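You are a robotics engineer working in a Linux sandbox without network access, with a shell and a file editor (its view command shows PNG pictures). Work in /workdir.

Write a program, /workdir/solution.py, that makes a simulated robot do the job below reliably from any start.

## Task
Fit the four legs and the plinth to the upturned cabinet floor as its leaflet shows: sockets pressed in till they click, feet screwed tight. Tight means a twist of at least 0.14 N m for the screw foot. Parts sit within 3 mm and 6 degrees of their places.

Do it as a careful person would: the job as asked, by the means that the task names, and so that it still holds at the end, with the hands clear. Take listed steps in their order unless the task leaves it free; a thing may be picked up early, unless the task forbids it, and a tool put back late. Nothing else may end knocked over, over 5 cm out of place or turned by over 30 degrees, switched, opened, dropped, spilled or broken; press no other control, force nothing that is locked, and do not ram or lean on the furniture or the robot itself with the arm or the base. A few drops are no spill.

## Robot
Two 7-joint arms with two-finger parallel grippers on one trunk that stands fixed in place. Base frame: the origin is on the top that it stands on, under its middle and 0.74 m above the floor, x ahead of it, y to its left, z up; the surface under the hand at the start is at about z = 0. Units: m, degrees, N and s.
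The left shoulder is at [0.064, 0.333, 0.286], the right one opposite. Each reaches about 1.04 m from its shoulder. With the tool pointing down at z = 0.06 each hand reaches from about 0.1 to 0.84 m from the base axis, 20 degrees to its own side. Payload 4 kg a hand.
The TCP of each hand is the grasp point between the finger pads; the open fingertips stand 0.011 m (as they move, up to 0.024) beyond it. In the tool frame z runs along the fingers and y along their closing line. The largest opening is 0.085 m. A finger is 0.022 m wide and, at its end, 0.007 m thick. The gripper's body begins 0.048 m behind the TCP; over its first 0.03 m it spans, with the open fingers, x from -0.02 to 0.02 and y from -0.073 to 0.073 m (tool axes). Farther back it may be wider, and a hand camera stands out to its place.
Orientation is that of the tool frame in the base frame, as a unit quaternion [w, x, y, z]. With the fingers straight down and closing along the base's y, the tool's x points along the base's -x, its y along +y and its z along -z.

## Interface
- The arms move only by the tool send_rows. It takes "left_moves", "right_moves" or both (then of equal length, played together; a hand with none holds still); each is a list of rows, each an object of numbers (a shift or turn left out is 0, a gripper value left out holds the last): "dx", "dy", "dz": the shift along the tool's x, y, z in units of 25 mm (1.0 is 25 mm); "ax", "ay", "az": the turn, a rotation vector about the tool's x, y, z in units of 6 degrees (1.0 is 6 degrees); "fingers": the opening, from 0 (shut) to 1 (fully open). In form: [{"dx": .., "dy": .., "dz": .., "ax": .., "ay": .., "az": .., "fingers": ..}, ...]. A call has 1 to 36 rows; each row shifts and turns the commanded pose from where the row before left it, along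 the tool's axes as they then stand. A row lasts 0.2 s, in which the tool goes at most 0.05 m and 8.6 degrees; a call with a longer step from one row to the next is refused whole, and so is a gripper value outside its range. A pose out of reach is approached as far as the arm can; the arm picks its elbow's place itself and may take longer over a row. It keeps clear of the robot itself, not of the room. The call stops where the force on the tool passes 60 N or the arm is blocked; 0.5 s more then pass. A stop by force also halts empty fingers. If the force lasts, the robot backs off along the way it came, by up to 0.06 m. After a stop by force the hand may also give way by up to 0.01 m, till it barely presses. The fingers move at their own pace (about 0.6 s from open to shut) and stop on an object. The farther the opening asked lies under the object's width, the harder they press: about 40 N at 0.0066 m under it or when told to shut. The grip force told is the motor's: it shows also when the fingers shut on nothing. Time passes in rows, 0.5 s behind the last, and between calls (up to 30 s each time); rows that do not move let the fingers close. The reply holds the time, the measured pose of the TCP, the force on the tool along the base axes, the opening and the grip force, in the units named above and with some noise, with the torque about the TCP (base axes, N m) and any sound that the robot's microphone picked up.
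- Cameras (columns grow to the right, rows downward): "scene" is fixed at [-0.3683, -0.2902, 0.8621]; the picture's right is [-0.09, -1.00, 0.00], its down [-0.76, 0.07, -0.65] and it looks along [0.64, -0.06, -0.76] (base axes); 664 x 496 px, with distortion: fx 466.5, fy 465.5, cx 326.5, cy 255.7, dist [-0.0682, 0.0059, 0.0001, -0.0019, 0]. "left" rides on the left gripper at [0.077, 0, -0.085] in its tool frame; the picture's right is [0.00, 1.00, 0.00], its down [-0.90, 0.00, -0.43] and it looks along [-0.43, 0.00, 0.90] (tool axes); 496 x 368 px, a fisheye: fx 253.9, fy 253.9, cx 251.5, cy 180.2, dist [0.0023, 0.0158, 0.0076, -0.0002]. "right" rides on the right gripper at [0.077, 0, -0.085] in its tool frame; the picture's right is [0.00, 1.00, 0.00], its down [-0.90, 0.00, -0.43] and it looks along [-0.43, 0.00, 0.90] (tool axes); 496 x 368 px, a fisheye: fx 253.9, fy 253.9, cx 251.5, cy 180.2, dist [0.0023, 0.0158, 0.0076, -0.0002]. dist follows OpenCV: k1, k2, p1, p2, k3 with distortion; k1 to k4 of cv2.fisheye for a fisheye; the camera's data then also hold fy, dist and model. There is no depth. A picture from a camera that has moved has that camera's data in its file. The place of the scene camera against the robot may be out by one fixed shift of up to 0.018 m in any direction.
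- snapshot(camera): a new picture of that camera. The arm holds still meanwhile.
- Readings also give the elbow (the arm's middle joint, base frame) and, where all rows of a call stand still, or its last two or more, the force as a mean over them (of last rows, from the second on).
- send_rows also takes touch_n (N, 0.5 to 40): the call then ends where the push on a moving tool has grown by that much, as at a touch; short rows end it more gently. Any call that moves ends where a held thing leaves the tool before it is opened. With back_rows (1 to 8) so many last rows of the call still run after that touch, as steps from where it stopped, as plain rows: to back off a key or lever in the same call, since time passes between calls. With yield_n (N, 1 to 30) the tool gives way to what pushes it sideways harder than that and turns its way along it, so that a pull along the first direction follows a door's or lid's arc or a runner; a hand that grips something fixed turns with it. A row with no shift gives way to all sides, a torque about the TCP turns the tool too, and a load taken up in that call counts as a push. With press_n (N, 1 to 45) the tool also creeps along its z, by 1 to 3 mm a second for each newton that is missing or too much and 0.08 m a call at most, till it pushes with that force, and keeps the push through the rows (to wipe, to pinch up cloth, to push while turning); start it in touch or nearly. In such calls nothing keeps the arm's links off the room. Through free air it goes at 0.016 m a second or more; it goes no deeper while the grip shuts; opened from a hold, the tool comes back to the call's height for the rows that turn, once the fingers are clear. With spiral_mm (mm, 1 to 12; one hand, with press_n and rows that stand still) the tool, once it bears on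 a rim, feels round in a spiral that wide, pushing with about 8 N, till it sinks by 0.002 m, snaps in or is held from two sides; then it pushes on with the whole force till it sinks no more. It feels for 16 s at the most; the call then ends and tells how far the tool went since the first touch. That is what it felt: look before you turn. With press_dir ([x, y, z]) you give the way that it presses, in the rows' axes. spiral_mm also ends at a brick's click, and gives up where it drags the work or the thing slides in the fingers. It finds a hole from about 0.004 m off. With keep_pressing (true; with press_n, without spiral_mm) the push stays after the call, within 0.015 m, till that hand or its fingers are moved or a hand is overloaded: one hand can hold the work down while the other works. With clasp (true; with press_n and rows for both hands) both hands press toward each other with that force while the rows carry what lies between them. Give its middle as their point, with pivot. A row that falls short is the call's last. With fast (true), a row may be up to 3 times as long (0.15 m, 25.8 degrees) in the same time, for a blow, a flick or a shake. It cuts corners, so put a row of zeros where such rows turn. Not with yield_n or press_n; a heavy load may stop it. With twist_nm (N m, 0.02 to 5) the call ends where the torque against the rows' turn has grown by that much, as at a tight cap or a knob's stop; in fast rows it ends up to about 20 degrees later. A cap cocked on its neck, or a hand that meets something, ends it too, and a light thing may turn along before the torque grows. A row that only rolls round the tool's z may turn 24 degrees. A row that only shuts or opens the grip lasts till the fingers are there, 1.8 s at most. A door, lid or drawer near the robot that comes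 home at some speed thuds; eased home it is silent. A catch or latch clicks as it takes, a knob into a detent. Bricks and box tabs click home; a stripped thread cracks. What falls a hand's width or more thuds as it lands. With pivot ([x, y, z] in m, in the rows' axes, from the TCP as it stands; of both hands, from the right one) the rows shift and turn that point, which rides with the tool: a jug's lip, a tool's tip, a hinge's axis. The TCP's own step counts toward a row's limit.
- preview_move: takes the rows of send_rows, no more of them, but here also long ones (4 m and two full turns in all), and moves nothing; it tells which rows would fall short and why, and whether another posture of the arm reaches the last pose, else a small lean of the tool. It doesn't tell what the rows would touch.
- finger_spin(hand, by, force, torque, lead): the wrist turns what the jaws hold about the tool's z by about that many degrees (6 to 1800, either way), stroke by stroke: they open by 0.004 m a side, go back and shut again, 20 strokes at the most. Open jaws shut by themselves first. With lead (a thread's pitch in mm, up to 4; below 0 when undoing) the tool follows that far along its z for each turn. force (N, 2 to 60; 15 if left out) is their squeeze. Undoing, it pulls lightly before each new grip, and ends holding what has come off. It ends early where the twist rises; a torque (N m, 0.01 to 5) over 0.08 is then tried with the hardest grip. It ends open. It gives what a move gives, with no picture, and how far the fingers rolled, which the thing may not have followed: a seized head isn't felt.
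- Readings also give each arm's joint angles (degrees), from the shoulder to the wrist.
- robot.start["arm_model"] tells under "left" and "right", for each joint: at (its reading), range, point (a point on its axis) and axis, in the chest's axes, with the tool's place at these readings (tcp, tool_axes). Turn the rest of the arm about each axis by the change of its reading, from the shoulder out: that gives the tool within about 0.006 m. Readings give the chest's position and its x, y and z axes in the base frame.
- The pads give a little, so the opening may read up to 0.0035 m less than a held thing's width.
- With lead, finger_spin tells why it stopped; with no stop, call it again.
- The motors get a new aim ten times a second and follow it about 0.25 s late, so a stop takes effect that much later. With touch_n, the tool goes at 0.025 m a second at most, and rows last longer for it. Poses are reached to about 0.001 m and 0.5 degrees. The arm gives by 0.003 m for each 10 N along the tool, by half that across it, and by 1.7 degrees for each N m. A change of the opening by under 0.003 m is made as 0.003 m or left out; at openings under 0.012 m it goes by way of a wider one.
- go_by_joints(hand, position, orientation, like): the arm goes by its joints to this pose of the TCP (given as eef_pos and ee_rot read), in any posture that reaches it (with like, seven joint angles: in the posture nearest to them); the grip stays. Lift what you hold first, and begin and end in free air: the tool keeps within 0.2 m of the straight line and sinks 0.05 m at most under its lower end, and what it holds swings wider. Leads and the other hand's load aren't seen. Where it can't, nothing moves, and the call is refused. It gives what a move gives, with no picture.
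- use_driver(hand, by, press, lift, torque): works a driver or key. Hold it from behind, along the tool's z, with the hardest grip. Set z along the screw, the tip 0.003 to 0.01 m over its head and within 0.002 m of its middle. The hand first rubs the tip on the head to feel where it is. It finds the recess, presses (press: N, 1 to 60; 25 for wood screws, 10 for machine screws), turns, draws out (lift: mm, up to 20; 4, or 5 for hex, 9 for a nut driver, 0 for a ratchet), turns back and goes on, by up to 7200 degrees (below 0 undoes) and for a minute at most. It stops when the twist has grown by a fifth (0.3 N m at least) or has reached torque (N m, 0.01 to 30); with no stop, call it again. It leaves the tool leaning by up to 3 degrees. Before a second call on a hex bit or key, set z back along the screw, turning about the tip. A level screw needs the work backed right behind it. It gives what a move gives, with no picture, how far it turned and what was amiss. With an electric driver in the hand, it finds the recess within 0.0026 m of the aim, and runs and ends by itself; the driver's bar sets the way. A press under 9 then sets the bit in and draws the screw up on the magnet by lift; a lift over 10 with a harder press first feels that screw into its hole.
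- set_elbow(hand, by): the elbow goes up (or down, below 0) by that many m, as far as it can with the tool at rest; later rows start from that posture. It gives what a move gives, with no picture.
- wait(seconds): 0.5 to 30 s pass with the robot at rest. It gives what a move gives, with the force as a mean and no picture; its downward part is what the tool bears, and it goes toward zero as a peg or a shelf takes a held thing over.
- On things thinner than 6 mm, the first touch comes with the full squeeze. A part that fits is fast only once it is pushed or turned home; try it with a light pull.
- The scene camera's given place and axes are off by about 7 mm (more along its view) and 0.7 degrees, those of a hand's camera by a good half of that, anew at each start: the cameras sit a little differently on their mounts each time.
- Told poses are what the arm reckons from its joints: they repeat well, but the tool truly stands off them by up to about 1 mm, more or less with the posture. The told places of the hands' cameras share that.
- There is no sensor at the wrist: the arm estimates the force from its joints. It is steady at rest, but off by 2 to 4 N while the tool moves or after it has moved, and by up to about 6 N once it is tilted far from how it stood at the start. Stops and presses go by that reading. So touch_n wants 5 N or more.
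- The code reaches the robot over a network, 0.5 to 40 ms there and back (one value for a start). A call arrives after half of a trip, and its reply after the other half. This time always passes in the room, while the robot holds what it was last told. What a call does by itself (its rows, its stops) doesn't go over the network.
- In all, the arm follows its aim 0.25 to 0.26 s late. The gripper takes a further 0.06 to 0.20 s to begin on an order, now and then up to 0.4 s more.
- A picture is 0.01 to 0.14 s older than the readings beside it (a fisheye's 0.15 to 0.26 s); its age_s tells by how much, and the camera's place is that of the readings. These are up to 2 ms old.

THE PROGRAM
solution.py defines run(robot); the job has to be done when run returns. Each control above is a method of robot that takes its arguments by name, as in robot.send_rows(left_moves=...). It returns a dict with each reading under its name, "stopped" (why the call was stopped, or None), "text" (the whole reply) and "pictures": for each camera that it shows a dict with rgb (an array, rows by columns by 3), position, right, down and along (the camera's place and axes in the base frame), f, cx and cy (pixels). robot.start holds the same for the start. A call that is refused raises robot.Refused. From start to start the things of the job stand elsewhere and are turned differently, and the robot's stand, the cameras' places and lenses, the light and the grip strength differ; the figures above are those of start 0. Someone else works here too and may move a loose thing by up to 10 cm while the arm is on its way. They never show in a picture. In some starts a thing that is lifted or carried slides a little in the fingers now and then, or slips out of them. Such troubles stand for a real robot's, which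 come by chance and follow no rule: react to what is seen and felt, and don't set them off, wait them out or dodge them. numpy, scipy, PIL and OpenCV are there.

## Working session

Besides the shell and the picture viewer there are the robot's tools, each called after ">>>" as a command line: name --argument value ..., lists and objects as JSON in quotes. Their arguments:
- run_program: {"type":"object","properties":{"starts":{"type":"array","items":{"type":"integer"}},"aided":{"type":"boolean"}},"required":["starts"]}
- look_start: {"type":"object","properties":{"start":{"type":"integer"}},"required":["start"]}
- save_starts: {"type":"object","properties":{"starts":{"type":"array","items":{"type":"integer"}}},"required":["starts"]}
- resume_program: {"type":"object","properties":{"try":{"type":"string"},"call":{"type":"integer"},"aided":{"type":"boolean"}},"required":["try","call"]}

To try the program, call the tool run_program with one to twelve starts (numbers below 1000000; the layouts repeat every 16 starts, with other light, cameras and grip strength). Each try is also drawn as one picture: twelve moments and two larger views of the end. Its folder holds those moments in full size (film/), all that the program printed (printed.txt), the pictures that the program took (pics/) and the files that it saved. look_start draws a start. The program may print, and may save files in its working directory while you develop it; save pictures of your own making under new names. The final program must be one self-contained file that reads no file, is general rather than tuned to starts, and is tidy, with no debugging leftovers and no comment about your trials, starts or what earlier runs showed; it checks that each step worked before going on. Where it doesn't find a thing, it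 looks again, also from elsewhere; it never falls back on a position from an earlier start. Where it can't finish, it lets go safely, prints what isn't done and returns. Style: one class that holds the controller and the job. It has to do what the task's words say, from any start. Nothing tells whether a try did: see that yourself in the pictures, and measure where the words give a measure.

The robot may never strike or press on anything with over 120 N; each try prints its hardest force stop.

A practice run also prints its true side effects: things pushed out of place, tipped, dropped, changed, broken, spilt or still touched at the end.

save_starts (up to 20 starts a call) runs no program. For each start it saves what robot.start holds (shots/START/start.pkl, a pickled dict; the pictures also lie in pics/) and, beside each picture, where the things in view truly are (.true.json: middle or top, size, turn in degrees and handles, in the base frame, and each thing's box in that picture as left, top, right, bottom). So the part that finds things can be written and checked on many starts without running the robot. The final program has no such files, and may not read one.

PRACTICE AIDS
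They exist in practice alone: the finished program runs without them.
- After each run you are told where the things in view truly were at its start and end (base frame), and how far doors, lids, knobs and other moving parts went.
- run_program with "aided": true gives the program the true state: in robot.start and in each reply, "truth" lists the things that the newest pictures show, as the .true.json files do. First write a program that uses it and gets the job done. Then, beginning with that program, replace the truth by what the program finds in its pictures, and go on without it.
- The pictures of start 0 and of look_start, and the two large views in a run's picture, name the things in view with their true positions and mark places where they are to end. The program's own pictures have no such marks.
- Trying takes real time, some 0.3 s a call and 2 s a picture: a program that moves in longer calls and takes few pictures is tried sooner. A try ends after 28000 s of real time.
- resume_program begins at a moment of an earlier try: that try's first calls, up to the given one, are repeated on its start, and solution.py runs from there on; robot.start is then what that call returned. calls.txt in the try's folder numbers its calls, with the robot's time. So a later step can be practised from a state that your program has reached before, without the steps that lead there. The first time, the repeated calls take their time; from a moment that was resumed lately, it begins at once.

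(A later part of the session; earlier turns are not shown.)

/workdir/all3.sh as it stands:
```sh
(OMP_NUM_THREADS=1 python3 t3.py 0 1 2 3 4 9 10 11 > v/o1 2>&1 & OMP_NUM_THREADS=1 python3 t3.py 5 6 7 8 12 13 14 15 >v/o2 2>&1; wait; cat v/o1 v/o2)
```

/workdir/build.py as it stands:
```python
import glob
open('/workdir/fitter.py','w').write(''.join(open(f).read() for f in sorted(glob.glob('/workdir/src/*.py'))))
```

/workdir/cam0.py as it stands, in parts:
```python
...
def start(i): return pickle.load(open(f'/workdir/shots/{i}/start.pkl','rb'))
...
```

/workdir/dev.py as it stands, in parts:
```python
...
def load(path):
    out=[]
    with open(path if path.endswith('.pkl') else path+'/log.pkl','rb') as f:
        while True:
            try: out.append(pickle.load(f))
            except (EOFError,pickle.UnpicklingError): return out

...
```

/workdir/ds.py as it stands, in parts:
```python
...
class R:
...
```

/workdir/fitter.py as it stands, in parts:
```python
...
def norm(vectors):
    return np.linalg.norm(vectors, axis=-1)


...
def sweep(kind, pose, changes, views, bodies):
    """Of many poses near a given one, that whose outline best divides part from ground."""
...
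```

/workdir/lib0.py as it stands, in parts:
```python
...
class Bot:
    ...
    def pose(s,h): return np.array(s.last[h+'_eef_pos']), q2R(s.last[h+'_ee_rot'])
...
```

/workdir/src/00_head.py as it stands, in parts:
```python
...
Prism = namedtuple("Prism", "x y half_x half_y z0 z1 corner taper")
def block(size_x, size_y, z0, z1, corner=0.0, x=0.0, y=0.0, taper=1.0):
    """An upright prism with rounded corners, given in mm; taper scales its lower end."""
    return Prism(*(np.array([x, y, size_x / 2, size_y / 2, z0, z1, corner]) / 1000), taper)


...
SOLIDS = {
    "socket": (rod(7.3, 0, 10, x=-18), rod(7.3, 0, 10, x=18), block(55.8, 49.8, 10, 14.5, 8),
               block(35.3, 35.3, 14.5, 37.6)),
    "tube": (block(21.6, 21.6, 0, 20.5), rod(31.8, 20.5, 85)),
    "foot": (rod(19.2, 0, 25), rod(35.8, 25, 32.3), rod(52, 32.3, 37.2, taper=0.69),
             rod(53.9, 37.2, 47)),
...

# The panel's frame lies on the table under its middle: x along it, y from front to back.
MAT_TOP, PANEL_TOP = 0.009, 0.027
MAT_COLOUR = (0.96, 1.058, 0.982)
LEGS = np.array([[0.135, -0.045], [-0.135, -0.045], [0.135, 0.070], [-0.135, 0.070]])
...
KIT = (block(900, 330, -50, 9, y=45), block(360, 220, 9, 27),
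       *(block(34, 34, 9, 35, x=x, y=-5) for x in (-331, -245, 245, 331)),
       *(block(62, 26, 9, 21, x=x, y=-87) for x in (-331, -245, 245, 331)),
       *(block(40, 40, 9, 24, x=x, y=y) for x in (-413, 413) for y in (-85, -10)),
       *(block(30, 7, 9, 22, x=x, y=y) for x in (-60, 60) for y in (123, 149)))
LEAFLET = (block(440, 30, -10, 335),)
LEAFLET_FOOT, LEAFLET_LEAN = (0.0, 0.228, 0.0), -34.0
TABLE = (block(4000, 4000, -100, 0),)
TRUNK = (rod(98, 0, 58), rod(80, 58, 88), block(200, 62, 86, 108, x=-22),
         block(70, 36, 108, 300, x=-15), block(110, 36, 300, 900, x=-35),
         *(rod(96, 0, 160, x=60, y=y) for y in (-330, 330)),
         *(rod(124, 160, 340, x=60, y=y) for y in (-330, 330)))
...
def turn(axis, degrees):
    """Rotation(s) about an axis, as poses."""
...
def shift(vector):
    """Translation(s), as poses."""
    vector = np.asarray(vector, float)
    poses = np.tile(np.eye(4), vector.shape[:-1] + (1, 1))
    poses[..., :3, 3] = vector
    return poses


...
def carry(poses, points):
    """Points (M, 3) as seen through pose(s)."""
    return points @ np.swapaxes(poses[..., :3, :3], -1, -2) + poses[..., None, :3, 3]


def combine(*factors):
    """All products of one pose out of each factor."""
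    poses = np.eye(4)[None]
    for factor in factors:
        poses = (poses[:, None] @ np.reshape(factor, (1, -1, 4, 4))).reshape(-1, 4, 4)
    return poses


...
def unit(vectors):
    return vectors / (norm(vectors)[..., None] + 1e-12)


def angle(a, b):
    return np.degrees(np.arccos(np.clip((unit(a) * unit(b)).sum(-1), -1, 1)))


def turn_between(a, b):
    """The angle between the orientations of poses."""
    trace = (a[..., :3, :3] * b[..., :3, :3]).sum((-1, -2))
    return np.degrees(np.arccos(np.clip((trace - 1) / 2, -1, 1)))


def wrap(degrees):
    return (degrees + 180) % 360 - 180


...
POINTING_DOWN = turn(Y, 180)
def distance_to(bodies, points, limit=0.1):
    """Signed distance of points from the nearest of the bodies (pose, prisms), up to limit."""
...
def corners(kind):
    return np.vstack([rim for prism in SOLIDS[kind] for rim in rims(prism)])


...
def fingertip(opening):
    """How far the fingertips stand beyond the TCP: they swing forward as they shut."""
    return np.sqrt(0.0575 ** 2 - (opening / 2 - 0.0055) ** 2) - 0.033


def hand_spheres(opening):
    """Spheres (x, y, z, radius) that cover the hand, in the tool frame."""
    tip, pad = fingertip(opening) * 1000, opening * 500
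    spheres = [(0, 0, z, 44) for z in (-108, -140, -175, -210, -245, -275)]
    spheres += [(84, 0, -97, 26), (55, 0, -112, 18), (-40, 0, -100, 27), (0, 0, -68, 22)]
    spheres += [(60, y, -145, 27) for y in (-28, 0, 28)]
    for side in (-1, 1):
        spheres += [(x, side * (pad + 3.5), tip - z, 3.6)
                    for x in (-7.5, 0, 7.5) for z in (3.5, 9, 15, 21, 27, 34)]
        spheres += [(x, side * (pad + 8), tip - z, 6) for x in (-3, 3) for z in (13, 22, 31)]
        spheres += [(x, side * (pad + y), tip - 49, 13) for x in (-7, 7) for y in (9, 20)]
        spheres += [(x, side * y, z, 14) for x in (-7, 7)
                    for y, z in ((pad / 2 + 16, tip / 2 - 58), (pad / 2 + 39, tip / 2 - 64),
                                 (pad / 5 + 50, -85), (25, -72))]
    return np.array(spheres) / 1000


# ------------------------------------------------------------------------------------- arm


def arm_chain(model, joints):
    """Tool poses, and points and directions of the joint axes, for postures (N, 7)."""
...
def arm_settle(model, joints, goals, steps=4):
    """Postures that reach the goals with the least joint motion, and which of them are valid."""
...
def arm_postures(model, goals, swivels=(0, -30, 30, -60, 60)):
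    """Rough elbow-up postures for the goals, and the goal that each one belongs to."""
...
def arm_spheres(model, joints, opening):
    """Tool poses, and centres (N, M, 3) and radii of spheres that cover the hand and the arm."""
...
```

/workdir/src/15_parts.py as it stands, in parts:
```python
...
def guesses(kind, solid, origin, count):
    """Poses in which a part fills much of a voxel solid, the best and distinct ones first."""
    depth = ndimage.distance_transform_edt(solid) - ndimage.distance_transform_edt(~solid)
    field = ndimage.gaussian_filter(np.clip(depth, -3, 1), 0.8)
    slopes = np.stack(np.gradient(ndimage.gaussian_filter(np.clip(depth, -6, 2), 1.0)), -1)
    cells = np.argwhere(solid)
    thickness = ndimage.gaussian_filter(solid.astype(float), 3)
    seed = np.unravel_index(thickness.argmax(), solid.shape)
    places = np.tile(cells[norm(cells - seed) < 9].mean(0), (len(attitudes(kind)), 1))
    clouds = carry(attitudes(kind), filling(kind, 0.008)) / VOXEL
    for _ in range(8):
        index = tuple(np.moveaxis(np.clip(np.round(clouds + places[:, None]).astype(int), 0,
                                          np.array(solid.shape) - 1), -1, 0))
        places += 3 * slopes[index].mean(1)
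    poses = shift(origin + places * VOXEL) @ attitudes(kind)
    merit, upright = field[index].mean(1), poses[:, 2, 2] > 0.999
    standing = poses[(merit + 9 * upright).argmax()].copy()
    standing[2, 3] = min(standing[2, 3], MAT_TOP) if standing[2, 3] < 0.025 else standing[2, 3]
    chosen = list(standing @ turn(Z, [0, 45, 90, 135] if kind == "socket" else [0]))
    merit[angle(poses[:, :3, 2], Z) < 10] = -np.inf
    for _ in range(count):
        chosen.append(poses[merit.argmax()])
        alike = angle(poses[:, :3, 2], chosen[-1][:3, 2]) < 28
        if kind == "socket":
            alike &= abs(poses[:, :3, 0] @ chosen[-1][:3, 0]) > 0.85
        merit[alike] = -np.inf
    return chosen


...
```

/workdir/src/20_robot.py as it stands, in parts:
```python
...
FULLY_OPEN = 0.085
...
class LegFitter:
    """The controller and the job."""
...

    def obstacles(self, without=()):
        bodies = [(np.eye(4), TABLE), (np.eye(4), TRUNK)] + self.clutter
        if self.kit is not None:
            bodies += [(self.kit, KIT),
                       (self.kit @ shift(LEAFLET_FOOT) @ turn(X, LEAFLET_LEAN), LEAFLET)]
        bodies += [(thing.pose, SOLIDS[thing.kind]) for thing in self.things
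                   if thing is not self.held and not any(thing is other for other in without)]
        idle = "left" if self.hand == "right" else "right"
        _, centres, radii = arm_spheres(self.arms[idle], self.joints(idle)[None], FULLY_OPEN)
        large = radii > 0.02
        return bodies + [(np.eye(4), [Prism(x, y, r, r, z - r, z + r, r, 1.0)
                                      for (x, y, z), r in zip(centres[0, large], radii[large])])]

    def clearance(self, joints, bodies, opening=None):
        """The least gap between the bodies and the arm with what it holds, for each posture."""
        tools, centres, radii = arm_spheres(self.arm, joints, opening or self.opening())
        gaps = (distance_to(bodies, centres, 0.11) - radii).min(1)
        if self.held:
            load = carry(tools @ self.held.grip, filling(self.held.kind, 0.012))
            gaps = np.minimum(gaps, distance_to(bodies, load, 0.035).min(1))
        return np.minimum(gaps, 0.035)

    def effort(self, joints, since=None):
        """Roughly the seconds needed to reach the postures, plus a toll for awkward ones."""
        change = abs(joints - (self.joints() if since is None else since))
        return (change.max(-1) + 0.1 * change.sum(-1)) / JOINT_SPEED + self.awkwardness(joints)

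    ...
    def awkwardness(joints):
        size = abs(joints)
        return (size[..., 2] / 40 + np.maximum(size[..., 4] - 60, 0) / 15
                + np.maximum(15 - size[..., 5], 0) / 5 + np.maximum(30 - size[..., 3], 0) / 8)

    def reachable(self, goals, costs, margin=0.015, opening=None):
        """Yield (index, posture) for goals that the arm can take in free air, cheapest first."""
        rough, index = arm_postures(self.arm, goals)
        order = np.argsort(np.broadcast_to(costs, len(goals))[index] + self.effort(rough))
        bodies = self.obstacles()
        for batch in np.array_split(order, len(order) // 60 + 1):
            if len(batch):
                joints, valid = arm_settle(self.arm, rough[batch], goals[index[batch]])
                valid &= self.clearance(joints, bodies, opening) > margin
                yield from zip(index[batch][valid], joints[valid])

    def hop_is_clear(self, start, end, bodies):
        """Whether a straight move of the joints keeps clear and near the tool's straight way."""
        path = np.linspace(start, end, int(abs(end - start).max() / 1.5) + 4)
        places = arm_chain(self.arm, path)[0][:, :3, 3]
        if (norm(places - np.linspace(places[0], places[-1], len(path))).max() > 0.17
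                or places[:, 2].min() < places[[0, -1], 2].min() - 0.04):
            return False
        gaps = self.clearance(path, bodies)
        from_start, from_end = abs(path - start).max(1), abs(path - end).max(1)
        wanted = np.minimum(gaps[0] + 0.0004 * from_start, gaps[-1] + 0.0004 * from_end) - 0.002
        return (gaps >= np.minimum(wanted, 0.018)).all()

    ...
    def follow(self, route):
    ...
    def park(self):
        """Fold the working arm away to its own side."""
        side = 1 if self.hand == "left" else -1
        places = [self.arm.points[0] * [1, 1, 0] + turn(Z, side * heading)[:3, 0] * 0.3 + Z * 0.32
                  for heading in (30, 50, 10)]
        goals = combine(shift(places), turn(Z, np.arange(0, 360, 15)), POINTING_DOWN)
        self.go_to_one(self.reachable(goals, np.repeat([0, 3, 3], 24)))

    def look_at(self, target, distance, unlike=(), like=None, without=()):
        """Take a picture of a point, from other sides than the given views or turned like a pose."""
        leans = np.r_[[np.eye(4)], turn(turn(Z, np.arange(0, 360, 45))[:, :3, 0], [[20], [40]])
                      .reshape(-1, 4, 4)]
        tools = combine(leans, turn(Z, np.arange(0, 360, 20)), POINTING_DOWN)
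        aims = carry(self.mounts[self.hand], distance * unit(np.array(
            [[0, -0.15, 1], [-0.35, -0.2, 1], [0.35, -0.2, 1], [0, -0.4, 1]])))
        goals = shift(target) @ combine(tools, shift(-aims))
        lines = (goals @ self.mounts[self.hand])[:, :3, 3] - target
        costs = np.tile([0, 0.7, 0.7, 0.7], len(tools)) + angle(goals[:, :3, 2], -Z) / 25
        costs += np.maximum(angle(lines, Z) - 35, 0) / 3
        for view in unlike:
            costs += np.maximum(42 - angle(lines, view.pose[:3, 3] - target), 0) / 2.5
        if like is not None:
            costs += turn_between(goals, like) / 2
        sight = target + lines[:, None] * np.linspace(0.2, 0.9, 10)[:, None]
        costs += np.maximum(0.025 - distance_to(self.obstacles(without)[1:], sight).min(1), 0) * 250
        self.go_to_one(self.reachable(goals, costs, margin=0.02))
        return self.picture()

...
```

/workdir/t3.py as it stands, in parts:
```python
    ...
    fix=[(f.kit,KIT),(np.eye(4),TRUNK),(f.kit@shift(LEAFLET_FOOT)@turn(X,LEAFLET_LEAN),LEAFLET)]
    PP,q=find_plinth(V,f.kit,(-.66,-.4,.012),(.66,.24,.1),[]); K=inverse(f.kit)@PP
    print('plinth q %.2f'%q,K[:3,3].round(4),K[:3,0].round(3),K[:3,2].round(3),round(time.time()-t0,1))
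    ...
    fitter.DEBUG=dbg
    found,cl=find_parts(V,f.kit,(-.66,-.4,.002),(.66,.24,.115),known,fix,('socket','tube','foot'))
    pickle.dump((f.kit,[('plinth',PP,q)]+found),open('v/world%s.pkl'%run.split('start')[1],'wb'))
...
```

```bash
cd /workdir
sed -i "s/(.66,.24,.1),\[\]); K=/(.66,.24,.11),[(f.kit,KIT)]); K=/; s/('socket','tube','foot'))/('socket','tube','foot'),14 if run.endswith('t7') else 4)/" t3.py && sh all3.sh | grep -c "12 found"
python3 - <<'E'
import dev
c=dev.load('/workdir/runs/011_start0')
for n in (1,3,5): print(c[n][0],{k:v for k,v in c[n][2].items() if k not in('pictures','truth')})
E
cat runs/005_start0/calls.txt | cut -c1-220 | head -70
```

```text
16
send_rows {'stopped': None, 'text': "clock: 1.1\nleft_eef_pos: [0.375, -0.0238, 0.3304]\nleft_ee_rot: [0.0, 0.001, 1.0, 0.0]\nleft_wrist_force: [0.4, 0.1, -0.3]\nleft_ft_torque: [0.0, 0.17, -0.1]\nleft_width: 0.0851\nleft_gripper_force: 0.1\nleft_joint angles: [49.9, 22.5, 2.7, 73.8, -1.0, 83.7, 132.8]\nleft_elbow: [0.168, 0.2101, 0.6739]\nright_eef_pos: [0.4246, -0.5684, 0.254]\nright_ee_rot: [0.0, 0.0, 1.0, 0.0]\nright_wrist_force: [0.0, 0.0, 0.1]\nright_ft_torque: [0.01, 0.01, 0.0]\nright_width: 0.0851\nright_gripper_force: 0.1\nright_joint angles: [-16.6, 20.5, 23.3, 92.6, -8.5, 68.6, -138.3]\nright_elbow: [0.2019, -0.379, 0.6791]\nleft joints allow a turn about the tool's z of: [50.0, -350.0]\nchest position: [0.0001, -0.0, 0.2858]\nchest axes: [[1.0, 0.0, 0.0], [0.0, 1.0, 0.0], [0.0, 0.0, 1.0]]", 'clock': 1.1, 'left_eef_pos': [0.375, -0.0238, 0.3304], 'left_ee_rot': [0.0, 0.001, 1.0, 0.0], 'left_wrist_force': [0.4, 0.1, -0.3], 'left_ft_torque': [0.0, 0.17, -0.1], 'left_width': 0.0851, 'left_gripper_force': 0.1, 'left_joint angles': [49.9, 22.5, 2.7, 73.8, -1.0, 83.7, 132.8], 'left_elbow':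 [0.168, 0.2101, 0.6739], 'right_eef_pos': [0.4246, -0.5684, 0.254], 'right_ee_rot': [0.0, 0.0, 1.0, 0.0], 'right_wrist_force': [0.0, 0.0, 0.1], 'right_ft_torque': [0.01, 0.01, 0.0], 'right_width': 0.0851, 'right_gripper_force': 0.1, 'right_joint angles': [-16.6, 20.5, 23.3, 92.6, -8.5, 68.6, -138.3], 'right_elbow': [0.2019, -0.379, 0.6791], "left joints allow a turn about the tool's z of": [50.0, -350.0], 'chest position': [0.0001, -0.0, 0.2858], 'chest axes': [[1.0, 0.0, 0.0], [0.0, 1.0, 0.0], [0.0, 0.0, 1.0]]}
go_by_joints {'stopped': None, 'text': 'clock: 6.0\nleft_eef_pos: [0.3195, 0.4802, 0.3202]\nleft_ee_rot: [0.002, -0.609, 0.793, -0.001]\nleft_wrist_force: [1.3, 0.3, 1.0]\nleft_ft_torque: [-0.1, 0.16, 0.03]\nleft_width: 0.0851\nleft_gripper_force: 0.0\nleft_joint angles: [1.6, -2.0, 31.2, 105.8, 0.9, 75.6, 134.4]\nleft_elbow: [0.049, 0.3369, 0.7061]\nright_eef_pos: [0.4247, -0.568, 0.3296]\nright_ee_rot: [0.0, 0.0, 1.0, 0.0]\nright_wrist_force: [-0.9, -0.7, 1.0]\nright_ft_torque: [-0.03, -0.06, -0.04]\nright_width: 0.0851\nright_gripper_force: 0.0\nright_joint angles: [-16.0, 17.7, 24.4, 82.3, -7.2, 81.6, -139.7]\nright_elbow: [0.184, -0.3719, 0.686]\nchest position: [0.0001, -0.0, 0.2858]\nchest axes: [[1.0, 0.0001, 0.0], [-0.0001, 1.0, 0.0], [0.0, 0.0, 1.0]]', 'clock': 6.0, 'left_eef_pos': [0.3195, 0.4802, 0.3202], 'left_ee_rot': [0.002, -0.609, 0.793, -0.001], 'left_wrist_force': [1.3, 0.3, 1.0], 'left_ft_torque': [-0.1, 0.16, 0.03], 'left_width': 0.0851, 'left_gripper_force': 0.0, 'left_joint angles': [1.6, -2.0, 31.2, 105.8, 0.9, 75.6, 134.4], 'left_elbow': [0.049, 0.3369, 0.7061], 'right_eef_pos': [0.4247, -0.568, 0.3296], 'right_ee_rot': [0.0, 0.0, 1.0, 0.0], 'right_wrist_force': [-0.9, -0.7, 1.0], 'right_ft_torque': [-0.03, -0.06, -0.04], 'right_width':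 0.0851, 'right_gripper_force': 0.0, 'right_joint angles': [-16.0, 17.7, 24.4, 82.3, -7.2, 81.6, -139.7], 'right_elbow': [0.184, -0.3719, 0.686], 'chest position': [0.0001, -0.0, 0.2858], 'chest axes': [[1.0, 0.0001, 0.0], [-0.0001, 1.0, 0.0], [0.0, 0.0, 1.0]]}
wait {'stopped': None, 'text': 'clock: 8.8\nleft_eef_pos: [0.3199, 0.48, 0.3201]\nleft_ee_rot: [0.002, -0.609, 0.793, -0.001]\nleft_wrist_force: [1.4, 0.2, 1.0]\nleft_mean force: [1.38, 0.18, 1.1]\nleft_ft_torque: [-0.09, 0.16, 0.03]\nleft_width: 0.0851\nleft_gripper_force: 0.0\nleft_joint angles: [1.6, -1.9, 31.2, 105.8, 1.0, 75.6, 134.3]\nleft_elbow: [0.049, 0.3369, 0.7061]\nright_eef_pos: [0.463, -0.3225, 0.2412]\nright_ee_rot: [0.001, -0.341, 0.94, -0.001]\nright_wrist_force: [-0.2, -0.3, -0.3]\nright_mean force: [-0.26, -0.18, -0.29]\nright_ft_torque: [-0.05, 0.04, 0.04]\nright_width: 0.0851\nright_gripper_force: 0.1\nright_joint angles: [2.4, 16.5, 1.9, 99.6, -0.5, 63.7, -140.4]\nright_elbow: [0.18, -0.33, 0.6891]\nchest position: [0.0001, -0.0, 0.2858]\nchest axes: [[1.0, 0.0, 0.0], [0.0, 1.0, 0.0], [0.0, 0.0, 1.0]]', 'clock': 8.8, 'left_eef_pos': [0.3199, 0.48, 0.3201], 'left_ee_rot': [0.002, -0.609, 0.793, -0.001], 'left_wrist_force': [1.4, 0.2, 1.0], 'left_mean force': [1.38, 0.18, 1.1], 'left_ft_torque': [-0.09, 0.16, 0.03], 'left_width': 0.0851, 'left_gripper_force': 0.0, 'left_joint angles': [1.6, -1.9, 31.2, 105.8, 1.0, 75.6, 134.3], 'left_elbow': [0.049, 0.3369, 0.7061], 'right_eef_pos': [0.463, -0.3225, 0.2412], 'right_ee_rot': [0.001, -0.341, 0.94, -0.001], 'right_wrist_force': [-0.2, -0.3, -0.3], 'right_mean force': [-0.26, -0.18, -0.29], 'right_ft_torque': [-0.05, 0.04, 0.04], 'right_width': 0.0851, 'right_gripper_force': 0.1, 'right_joint angles': [2.4, 16.5, 1.9, 99.6, -0.5, 63.7, -140.4], 'right_elbow':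 [0.18, -0.33, 0.6891], 'chest position': [0.0001, -0.0, 0.2858], 'chest axes': [[1.0, 0.0, 0.0], [0.0, 1.0, 0.0], [0.0, 0.0, 1.0]]}
1 1.9 s send_rows
2 5.7 s send_rows
3 7.2 s send_rows
4 7.2 s snapshot
5 8.7 s wait
6 8.8 s snapshot
7 10.1 s send_rows
8 11.4 s send_rows
9 12.9 s send_rows
10 12.9 s snapshot
11 14.7 s send_rows
12 14.7 s snapshot
13 16.0 s send_rows
14 16.1 s snapshot
15 17.2 s send_rows
16 17.2 s snapshot
17 19.1 s send_rows
18 20.2 s send_rows
19 36.9 s send_rows
20 37.0 s snapshot
21 38.5 s send_rows
22 40.5 s send_rows
23 41.6 s send_rows
24 42.8 s send_rows
25 42.8 s snapshot
26 44.3 s send_rows
27 46.4 s send_rows
28 46.5 s snapshot
29 47.8 s send_rows
30 47.8 s snapshot
31 48.9 s send_rows
32 50.5 s send_rows
33 50.5 s snapshot
34 51.9 s send_rows
35 51.9 s snapshot
36 53.6 s send_rows
37 53.7 s snapshot
38 55.8 s send_rows
39 55.8 s snapshot
40 57.1 s send_rows
41 57.2 s snapshot
42 61.0 s send_rows
43 78.1 s send_rows
44 78.1 s snapshot
45 79.7 s send_rows
46 81.0 s send_rows
47 81.0 s snapshot
48 82.6 s send_rows
49 82.6 s snapshot
50 84.1 s send_rows
51 84.1 s snapshot
52 85.5 s send_rows
53 85.5 s snapshot
54 87.1 s send_rows
55 87.1 s snapshot
56 88.9 s send_rows
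57 88.9 s snapshot
58 90.4 s send_rows
59 90.4 s snapshot
60 91.6 s send_rows
61 91.6 s snapshot
62 94.5 s send_rows
63 94.5 s snapshot
64 111.6 s send_rows
65 111.6 s snapshot
66 134.3 s finger_spin
67 134.4 s snapshot
68 166.0 s finger_spin
69 166.1 s snapshot
70 197.7 s finger_spin
```

```bash
cd /workdir && python3 - <<'E'
p='src/00_head.py'; s=open(p).read()
s=s.replace('''TABLE = (block(4000, 4000, -100, 0),)
''','''TABLE = (block(4000, 4000, -100, 0),)
LOOSE_LAYER = (block(4000, 4000, -100, 88),)
''')
s=s.replace("LEAFLET = (block(440, 30, -10, 335),)","LEAFLET = (block(560, 30, -10, 335),)")
s=s.replace('''
# The panel's frame lies''','''# Turns about its axis after which a part fits just as well.
SYMMETRY = {"socket": 180, "tube": 90, "foot": 15, "plinth": 360}
# Ways to pinch a part, in mm: at which height, how far the fingertips reach past that point,
# across which width and with how much spare opening; then a toll for the less good ways.
PINCHES = {
    "socket": ((31, 14, 35.3, 18, 0), (31, 11, 35.3, 18, 2), (34, 12, 35.3, 18, 3),
               (31, 8, 35.3, 18, 5), (32, 10, 35.3, 9, 9), (12.3, 8, 49.8, 16, 20)),
    "tube": ((62, 16, 31.8, 18, 0), (62, 9, 31.8, 18, 4), (46, 9, 31.8, 18, 6),
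             (74, 12, 31.8, 18, 5), (62, 10, 31.8, 9, 10)),
    "foot": ((42, 14, 53.9, 18, 0), (42, 8, 53.9, 18, 4), (42, 8, 53.9, 9, 9),
             (12, 8, 19.2, 18, 20)),
    "plinth": ((60, 16, 11.6, 26, 0), (64, 12, 11.6, 16, 6)),
}
# The hand's best lean against a part's axis: at it, the camera sees the end that goes in.
BEST_LEAN = {"socket": 0, "tube": -20, "foot": 0, "plinth": 20}

# The panel's frame lies''')
s=s.replace('''

# ------------------------------------------------------------------------------------- arm
''','''

def hand_gap(tools, opening, bodies):
    """The least gap, up to 0.01 m, between the bodies and the hand at each tool pose."""
    spheres = hand_spheres(opening)
    gaps = np.full(tools.shape[:-2], 0.01)
    for group in (spheres[spheres[:, 3] < 0.015], spheres[spheres[:, 3] >= 0.015]):
        reach = distance_to(bodies, carry(tools, group[:, :3]), group[:, 3].max() + 0.01)
        gaps = np.minimum(gaps, (reach - group[:, 3]).min(-1))
    return gaps


@lru_cache(None)
def grips(kind):
    """Tool poses in a part's frame, by symmetric turn and by way of holding; each way's data."""
    ways = []
    step = {"socket": 90, "plinth": 180}.get(kind, 15)
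    spins, leans = np.arange(0, SYMMETRY[kind], step), np.arange(-180, 180, 10)
    for height, past, width, spare, toll in np.divide(PINCHES[kind], [1000, 1000, 1000, 1000, 1]):
        poses = combine(shift(height * Z), turn(Z, spins), POINTING_DOWN, turn(Y, leans),
                        shift((past - fingertip(width)) * Z))
        off_best = np.tile(abs(wrap(leans - BEST_LEAN[kind])), len(spins))
        tolls = toll + off_best / 6 + 8 * (off_best > 0) * (BEST_LEAN[kind] == 0)
        free = hand_gap(poses, width + 0.004, [(np.eye(4), SOLIDS[kind])]) > 0.0008
        ways += [(pose, width, width + spare, cost) for pose, cost in zip(poses[free], tolls[free])]
    poses, width, opening, toll = map(np.array, zip(*ways))
    return SimpleNamespace(poses=alike(kind)[:, None] @ poses, width=width, opening=opening,
                           toll=toll)


def alike(kind):
    return turn(Z, np.arange(0, 360, SYMMETRY[kind]))


def aloft(tools, bottom=np.inf, height=0.112):
    """Tool poses raised till the hand, and a load with that lowest point, clear all loose parts."""
    spheres = hand_spheres(0.06)
    lowest = (carry(tools, spheres[:, :3])[..., 2] - spheres[:, 3]).min(-1) - 0.005
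    return shift(np.maximum(height - np.minimum(lowest, bottom), 0.02)[..., None] * Z) @ tools


def backed(tools, distance=0.045):
    return tools @ shift(-distance * Z)


def lowest_point(kind, poses):
    return carry(poses, corners(kind))[..., 2].min(-1)


# ------------------------------------------------------------------------------------- arm
''')
s=s.replace("def hand_spheres(opening):","@lru_cache(64)\ndef hand_spheres(opening):")
open(p,'w').write(s)

p='src/15_parts.py'; s=open(p).read()
s=s.replace('''        alike = angle(poses[:, :3, 2], chosen[-1][:3, 2]) < 28
        if kind == "socket":
            alike &= abs(poses[:, :3, 0] @ chosen[-1][:3, 0]) > 0.85
        merit[alike] = -np.inf''','''        similar = angle(poses[:, :3, 2], chosen[-1][:3, 2]) < 28
        if kind == "socket":
            similar &= abs(poses[:, :3, 0] @ chosen[-1][:3, 0]) > 0.85
        merit[similar] = -np.inf''')
open(p,'w').write(s)

p='src/20_robot.py'; s=open(p).read()
old=s[s.index("    def obstacles(self"):s.index("    def clearance(self")]
new='''    def fixtures(self):
        bodies = [(np.eye(4), TRUNK)]
        if self.kit is not None:
            bodies += [(self.kit, (prism,)) for prism in KIT]
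            bodies += [(self.kit @ shift(LEAFLET_FOOT) @ turn(X, LEAFLET_LEAN), LEAFLET)]
        return bodies

    def parts(self, without=()):
        return [(thing.pose, SOLIDS[thing.kind]) for thing in self.things
                if not any(thing is other for other in (self.held, *without))]

    def obstacles(self, ground=LOOSE_LAYER):
        """What the arm has to avoid; by default the whole layer in which loose parts may lie."""
        idle = "left" if self.hand == "right" else "right"
        _, centres, radii = arm_spheres(self.arms[idle], self.joints(idle)[None], FULLY_OPEN)
        other_arm = [Prism(x, y, r, r, z - r, z + r, r, 1.0)
                     for (x, y, z), r in zip(centres[0], radii) if r > 0.02]
        return [(np.eye(4), ground), (np.eye(4), other_arm), *self.fixtures(), *self.parts(),
                *self.clutter]

'''
s=s.replace(old,new)
old=s[s.index("    def reachable(self"):s.index("    def hop_is_clear")]
new='''    def reachable(self, paths, costs, margin=0.012):
        """Yield (index, first posture) for paths of tool poses that the arm can follow.

        The cheapest come first. A path begins in free air and goes on by straight moves.
        """
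        wanted = np.flatnonzero(np.isfinite(costs))
        rough, index = arm_postures(self.arm, paths[wanted, 0])
        index = wanted[index]
        order = np.argsort(costs[index] + self.effort(rough))
        high, low = self.obstacles(), self.obstacles(TABLE)
        for batch in np.array_split(order, len(order) // 60 + 1) if len(order) else ():
            first, valid = arm_settle(self.arm, rough[batch], paths[index[batch], 0])
            valid &= self.clearance(first, high) > margin
            joints = first
            for goals in np.swapaxes(paths[index[batch]], 0, 1)[1:]:
                if valid.any():
                    joints, reached = arm_settle(self.arm, joints, goals, steps=5)
                    _, centres, radii = arm_spheres(self.arm, joints, self.opening())
                    gaps = distance_to(low, centres[:, radii > 0.02]) - radii[radii > 0.02]
                    valid &= reached & (gaps.min(1) > 0.002)
            yield from zip(index[batch][valid], first[valid])

'''
s=s.replace(old,new)
s=s.replace("self.reachable(goals, np.repeat([0, 3, 3], 24))","self.reachable(goals[:, None], np.repeat([0, 3, 3], 24))")
s=s.replace("self.reachable(goals, costs, margin=0.02)","self.reachable(goals[:, None], costs, margin=0.02)")
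s=s.replace("distance_to(self.obstacles(without)[1:], sight).min(1), 0) * 250","distance_to(self.fixtures() + self.parts(without), sight).min(1),\n                            0) * 250")
s=s.replace('''    def clearance(self, joints, bodies, opening=None):''','''    def clearance(self, joints, bodies):''').replace("joints, opening or self.opening())","joints, self.opening())")
s=s.replace('''    def effort(self, joints, since=None):''','''    def effort(self, joints):''').replace("change = abs(joints - (self.joints() if since is None else since))","change = abs(joints - self.joints())")
open(p,'w').write(s)
E
cat > src/30_plan.py <<'E'

    # ---- planning grips

    def rate(self, tools, ways):
        """A cost for having the hand at each pose (by turn and way); infinite if it can't be."""
        goals, costs = tools.reshape(-1, 4, 4), np.full(tools.shape[:-2], np.inf).ravel()
        widths, openings = (np.tile(sizes, len(tools)) for sizes in (ways.width, ways.opening))
        index = np.flatnonzero(goals[:, 2, 2] < -0.1)
        rough, owner = arm_postures(self.arm, goals[index])
        np.minimum.at(costs, index[owner], self.awkwardness(rough))
        bodies = self.obstacles(TABLE)
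        for width, opening in set(zip(widths, openings)):
            index = np.flatnonzero(np.isfinite(costs) & (widths == width) & (openings == opening))
            gaps = np.full(len(index), 0.01)
            for fingers, back in ((opening, 0), (width + 0.008, 0), (opening, 0.015),
                                  (opening, 0.03), (opening, 0.045)):
                free = gaps > 0.0015
                gaps[free] = np.minimum(gaps[free], hand_gap(backed(goals[index[free]], back),
                                                             fingers, bodies))
            costs[index] += np.where(gaps > 0.0015, np.maximum(0.007 - gaps, 0) * 2500, np.inf)
        return (costs + angle(goals[:, :3, 2], -Z) / 15).reshape(tools.shape[:-2])

    @staticmethod
    def pick_paths(tools, bottoms):
        return np.stack([aloft(backed(tools)), backed(tools), tools, aloft(tools, bottoms)], -3)

    @staticmethod
    def place_paths(tools, bottom, rise):
        """From on high to a view of the place, over it, down to it and away again."""
        above = shift(rise * Z) @ tools
        beside = shift(-0.05 * unit(tools[..., :3, 0] * [1, 1, 0])) @ above
        return np.stack([aloft(beside, bottom + rise), beside, above, tools, backed(tools),
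                         aloft(backed(tools))], -3)

    def pick_options(self, things, seats, tolls, rise):
        """Yield ((thing, turn, way), posture) for grips that let a thing be put on some seat."""
        kind = things[0].kind
        ways = grips(kind)
        starts = np.concatenate([thing.pose @ ways.poses for thing in things])
        ends = np.concatenate([seat @ ways.poses for seat in seats])
        turns = len(ways.poses)
        end_costs = self.rate(ends, ways) + np.repeat(tolls, turns)[:, None]
        costs = self.rate(starts, ways) + end_costs.min(0) + ways.toll
        for number, thing in enumerate(things):
            for tool in thing.failures:
                own = slice(number * turns, (number + 1) * turns)
                costs[own] += 3 + np.maximum(30 - turn_between(starts[own], tool), 0)
        bottoms = np.repeat([lowest_point(kind, thing.pose) for thing in things], turns)[:, None]
        floors = np.repeat(lowest_point(kind, np.array(seats)), turns)

        @lru_cache(None)
        def can_be_placed(way):
            paths = self.place_paths(ends[:, way], floors, rise)
            return any(self.reachable(paths, end_costs[:, way]))

        paths = self.pick_paths(starts, bottoms).reshape(costs.size, -1, 4, 4)
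        for index, posture in self.reachable(paths, costs.ravel()):
            row, way = divmod(index, costs.shape[1])
            if can_be_placed(way):
                yield (things[row // turns], row % turns, way), posture
E
python3 build.py
cat > p1.py <<'E'
from ds import *
import sys,time
def world(n):
    r=R(); r.start=pickle.load(open(f'/workdir/shots/{n}/start.pkl','rb')); f=LegFitter(r)
    f.kit,W=pickle.load(open(f'v/world{n}.pkl','rb')); f.panel=f.kit
    f.things=[SimpleNamespace(kind=k,pose=P,failures=[],leg=None) for k,P,q in W]
    f.readings['left_joint angles']=[1.6,-2.0,31.2,105.8,0.9,75.6,134.4]
    return f
SEAT={'socket':.017,'tube':.035,'foot':.1085}; RISE={'socket':.025,'tube':.035,'foot':.027}
if __name__=='__main__':
  for n in map(int,sys.argv[1:]):
    f=world(n); t0=time.time(); out=[]
    for kind in ('socket','tube','plinth','foot'):
        for leg in ((1,0,3,2) if kind!='plinth' else (0,)):
            seat=f.panel@shift([*LEGS[leg],SEAT[kind]] if kind!='plinth' else [0,-.091,.027])
            loose=[t for t in f.things if t.kind==kind and t.leg is None]
            o=next(f.pick_options(loose,[seat],[0],RISE.get(kind,.07)),None); note=''
            if o is None:
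                o=next(f.pick_options(loose,[f.panel@shift([0,.01,PANEL_TOP])],[0],.02),None); note='STAGE '
            if o is None:
                t=loose[0]; out.append(f'\n   FAIL {kind} leg{leg} '+str([(t.pose[:3,3].round(3).tolist(),round(angle(t.pose[:3,2],Z))) for t in loose])+'\n')
            else:
                (t,tu,w),q=o; f.readings['right_joint angles']=q; G=grips(kind); g=G.poses[tu,w]
                lean=np.degrees(np.arctan2(g[2,0],-g[2,2]))
                out.append(f'{note}{kind[0]}{leg}:{lean:.0f}/{angle((t.pose@g)[:3,2],-Z):.0f}({G.toll[w]:.0f})')
            t.leg=leg; t.pose=seat
    print(n,'%.0fs'%(time.time()-t0),' '.join(out),flush=True)
E
export OMP_NUM_THREADS=1; (python3 p1.py 0 1 2 3 4 5 6 7 > v/o1 2>&1 & python3 p1.py 8 9 10 11 12 13 14 15 > v/o2 2>&1; wait; cat v/o1 v/o2)
```

```text
0 11s s1:10/10(12) s0:-0/1(0) s3:-10/10(12) s2:-20/23(13) t1:-20/20(0) t0:-20/20(0) t3:-20/20(0) t2:-10/10(2) p0:10/10(2) f1:-0/0(0) f0:-0/0(0) f3:-30/31(13) f2:40/14(15)
1 11s s1:-10/9(12) s0:-0/1(0) s3:-0/1(0) s2:-10/10(12) t1:-20/20(0) t0:-20/20(0) t3:-20/20(0) t2:-20/20(0) p0:10/10(2) f1:-0/0(0) f0:-0/0(0) f3:-30/30(13) f2:-30/30(13)
2 11s s1:10/10(12) s0:-0/0(0) s3:-0/0(0) s2:-40/40(24) t1:-20/20(0) t0:-20/20(0) t3:-20/20(0) t2:-20/20(0) p0:10/10(2) f1:-0/0(0) f0:-0/0(0) f3:20/44(11) f2:-30/29(13)
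3 11s s1:10/10(12) s0:-0/1(0) s3:-0/1(0) s2:50/46(18) t1:-10/10(2) t0:-20/20(0) t3:-20/20(0) t2:-20/20(0) p0:-0/0(3) f1:-0/1(0) f0:-0/2(0) f3:-0/2(0) f2:-30/29(13)
4 10s s1:-0/0(3) s0:-0/0(0) s3:-0/24(0) s2:-30/30(15) t1:-0/0(3) t0:-30/30(2) t3:-20/20(0) t2:-20/20(0) p0:20/20(0) f1:-0/1(0) f0:-0/1(0) f3:-10/9(10) f2:-20/19(11)
5 10s s1:-0/0(0) s0:-0/28(0) s3:-10/10(12) s2:-30/30(15) t1:-0/0(3) t0:-20/20(0) t3:-30/30(2) 
   FAIL tube leg2 [([0.742, -0.693, 0.016], 90)]
 p0:10/10(2) f1:-0/29(0) f0:-0/28(0) f3:10/10(10) f2:-40/40(15)
6 11s s1:10/10(12) s0:-0/0(0) s3:-0/0(0) 
   FAIL socket leg2 [([0.1, -0.193, 0.006], 26)]
 t1:-0/0(3) t0:10/10(5) t3:-20/20(0) 
   FAIL tube leg2 [([0.712, -0.714, 0.016], 90)]
 p0:10/10(2) f1:-0/1(0) f0:-0/0(0) f3:-30/30(13) f2:-30/30(13)
7 12s s1:-10/9(12) s0:-0/1(0) s3:-0/1(0) s2:-30/31(15) t1:-20/20(0) t0:-20/20(0) t3:-20/20(0) t2:-20/20(0) p0:20/20(0) f1:-0/0(0) f0:-0/1(0) f3:-0/1(0) f2:40/15(15)
8 11s s1:10/10(12) s0:-10/10(12) s3:-30/31(15) s2:-30/30(15) t1:-20/20(0) t0:-20/20(0) t3:-20/20(0) 
   FAIL tube leg2 [([0.019, -0.153, 0.015], 90)]
 p0:20/20(0) f1:-0/0(0) f0:-0/1(0) f3:-0/0(0) f2:-0/1(0)
9 11s s1:10/10(12) s0:-0/1(0) s3:-30/30(15) s2:-10/10(19) t1:-20/20(0) t0:-10/10(2) t3:-20/20(0) t2:-10/10(2) p0:-0/0(3) f1:-0/0(0) f0:-0/0(0) f3:-0/0(0) f2:-30/30(13)
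10 11s s1:-0/0(0) s0:30/17(15) s3:-20/19(20) s2:-30/30(22) t1:-20/20(0) t0:-20/20(0) t3:-10/10(2) 
   FAIL tube leg2 [([0.034, -0.117, 0.015], 90)]
 p0:-0/0(3) f1:-0/0(0) f0:-0/1(0) f3:-0/0(0) f2:-0/0(0)
11 11s s1:10/10(12) s0:-0/24(0) s3:-0/0(0) s2:20/20(20) t1:-10/10(2) t0:-10/10(2) t3:-20/20(0) t2:70/21(19) p0:-0/0(3) f1:-0/0(0) f0:-0/0(0) f3:-0/0(0) f2:-20/21(11)
12 12s s1:10/11(12) s0:-0/2(0) s3:-30/31(15) s2:50/49(19) t1:-10/10(2) t0:10/9(5) t3:-20/19(0) 
   FAIL tube leg2 [([0.733, -0.726, 0.016], 90)]
 p0:10/10(2) f1:-0/2(0) f0:-0/1(0) f3:-0/1(0) f2:-0/0(0)
13 12s s1:10/11(12) s0:-0/1(0) s3:-0/1(0) s2:-30/29(15) t1:-20/20(0) t0:-20/20(0) t3:-20/20(0) 
   FAIL tube leg2 [([0.678, -0.768, 0.016], 90)]
 p0:-0/0(3) f1:-0/0(0) f0:-0/1(0) f3:-0/0(0) f2:-0/1(0)
14 11s s1:10/10(12) s0:-20/4(13) s3:-30/30(22) s2:-30/30(22) t1:-20/20(0) t0:-20/21(0) t3:-20/20(0) t2:-20/19(0) p0:20/20(0) f1:-0/1(0) f0:-0/1(0) f3:20/20(11) f2:-80/16(21)
15 12s s1:10/10(12) s0:-0/1(0) s3:-0/0(0) s2:-10/11(12) t1:-20/20(0) t0:-20/20(0) t3:-20/20(0) 
   FAIL tube leg2 [([0.748, -0.705, 0.015], 90)]
 p0:10/10(2) f1:-0/0(0) f0:-0/0(0) f3:-40/40(15) 
   FAIL foot leg2 [([0.146, -0.244, 0.014], 73)]
```

```bash
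cd /workdir && cat > p2.py <<'E'
from p1 import *
print(world(0).arm.low,world(0).arm.high)
for n,pos in ((5,(.742,-.693)),(6,(.1,-.193)),(6,(.712,-.714)),(8,(.019,-.153)),(10,(.034,-.117)),(12,(.733,-.726)),(13,(.678,-.768)),(15,(.748,-.705)),(15,(.146,-.244))):
    f=world(n); t=min(f.things,key=lambda t:norm(t.pose[:2,3]-pos)); 
    order=['socket','tube','plinth','foot']
    f.things=[x for x in f.things if x is t or order.index(x.kind)>order.index(t.kind)]
    G=grips(t.kind); S=t.pose@G.poses; out=t.pose[:3,3]-f.arm.points[0]
    print(n,t.kind,'axis',t.pose[:3,2].round(2),'radial',unit(out*[1,1,0]).round(2),'r %.3f'%norm(out[:2]))
    for hand in ('right','left'):
        f.hand=hand
        c=f.rate(S,G); paths=f.pick_paths(S,lowest_point(t.kind,t.pose)).reshape(c.size,-1,4,4)
        ok={i for i,q in f.reachable(paths,c.ravel())}
        print('   ',hand,'rough',np.isfinite(c).sum(),'exact',len(ok),[(round(np.degrees(np.arctan2(g[2,0],-g[2,2])))) for g in G.poses.reshape(-1,4,4)[list(ok)]][:12])
E
python3 p2.py
```

```text
[-169. -120. -169.   14. -167. -112. -167.] [169.  120.  169.  143.5 167.  112.  167. ]
5 tube axis [ 0.66 -0.75 -0.  ] radial [ 0.88 -0.47  0.  ] r 0.773
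    right rough 16 exact 12 [120, 130, 140, 120, -120, 120, 130, -110, 140, -120, -120, 110]
    left rough 0 exact 0 []
6 socket axis [-0.34 -0.27  0.9 ] radial [0.28 0.96 0.  ] r 0.142
    right rough 10 exact 0 []
    left rough 18 exact 4 [-20, -20, -20, -20]
6 tube axis [ 0.77 -0.64  0.  ] radial [ 0.86 -0.51  0.  ] r 0.757
    right rough 23 exact 20 [-120, 110, 120, 130, 140, -110, 110, 120, 130, 140, -120, -110]
    left rough 0 exact 0 []
8 tube axis [-0.8 -0.6  0. ] radial [-0.22  0.97  0.  ] r 0.181
    right rough 0 exact 0 []
    left rough 52 exact 22 [80, 90, 100, 110, 80, 100, -70, 70, -110, -100, -80, 80]
10 tube axis [-0.74 -0.67 -0.  ] radial [-0.12  0.99  0.  ] r 0.215
    right rough 8 exact 2 [120, 120]
    left rough 42 exact 14 [90, 120, 60, 70, 90, 120, -70, -90, -60, -90, -70, -60]
12 tube axis [ 0.87 -0.49 -0.  ] radial [ 0.86 -0.51  0.  ] r 0.781
    right rough 12 exact 8 [120, 130, 140, -120, 120, 130, -120, 120]
    left rough 0 exact 0 []
13 tube axis [ 0.58 -0.82 -0.  ] radial [ 0.82 -0.58  0.  ] r 0.757
    right rough 11 exact 7 [120, 110, 120, 130, -120, -120, -110]
    left rough 0 exact 0 []
15 tube axis [ 0.72 -0.69  0.  ] radial [ 0.88 -0.48  0.  ] r 0.784
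    right rough 6 exact 4 [-120, 120, 120, -120]
    left rough 0 exact 0 []
15 foot axis [-0.78 -0.55  0.3 ] radial [0.7  0.71 0.  ] r 0.122
    right rough 23 exact 21 [-110, 110, 120, 120, 120, 130, -100, -110, 110, 120, 120, 120]
    left rough 38 exact 32 [-100, -100, -110, -100, -100, 110, 120, 120, 120, 130, -100, -90]
```

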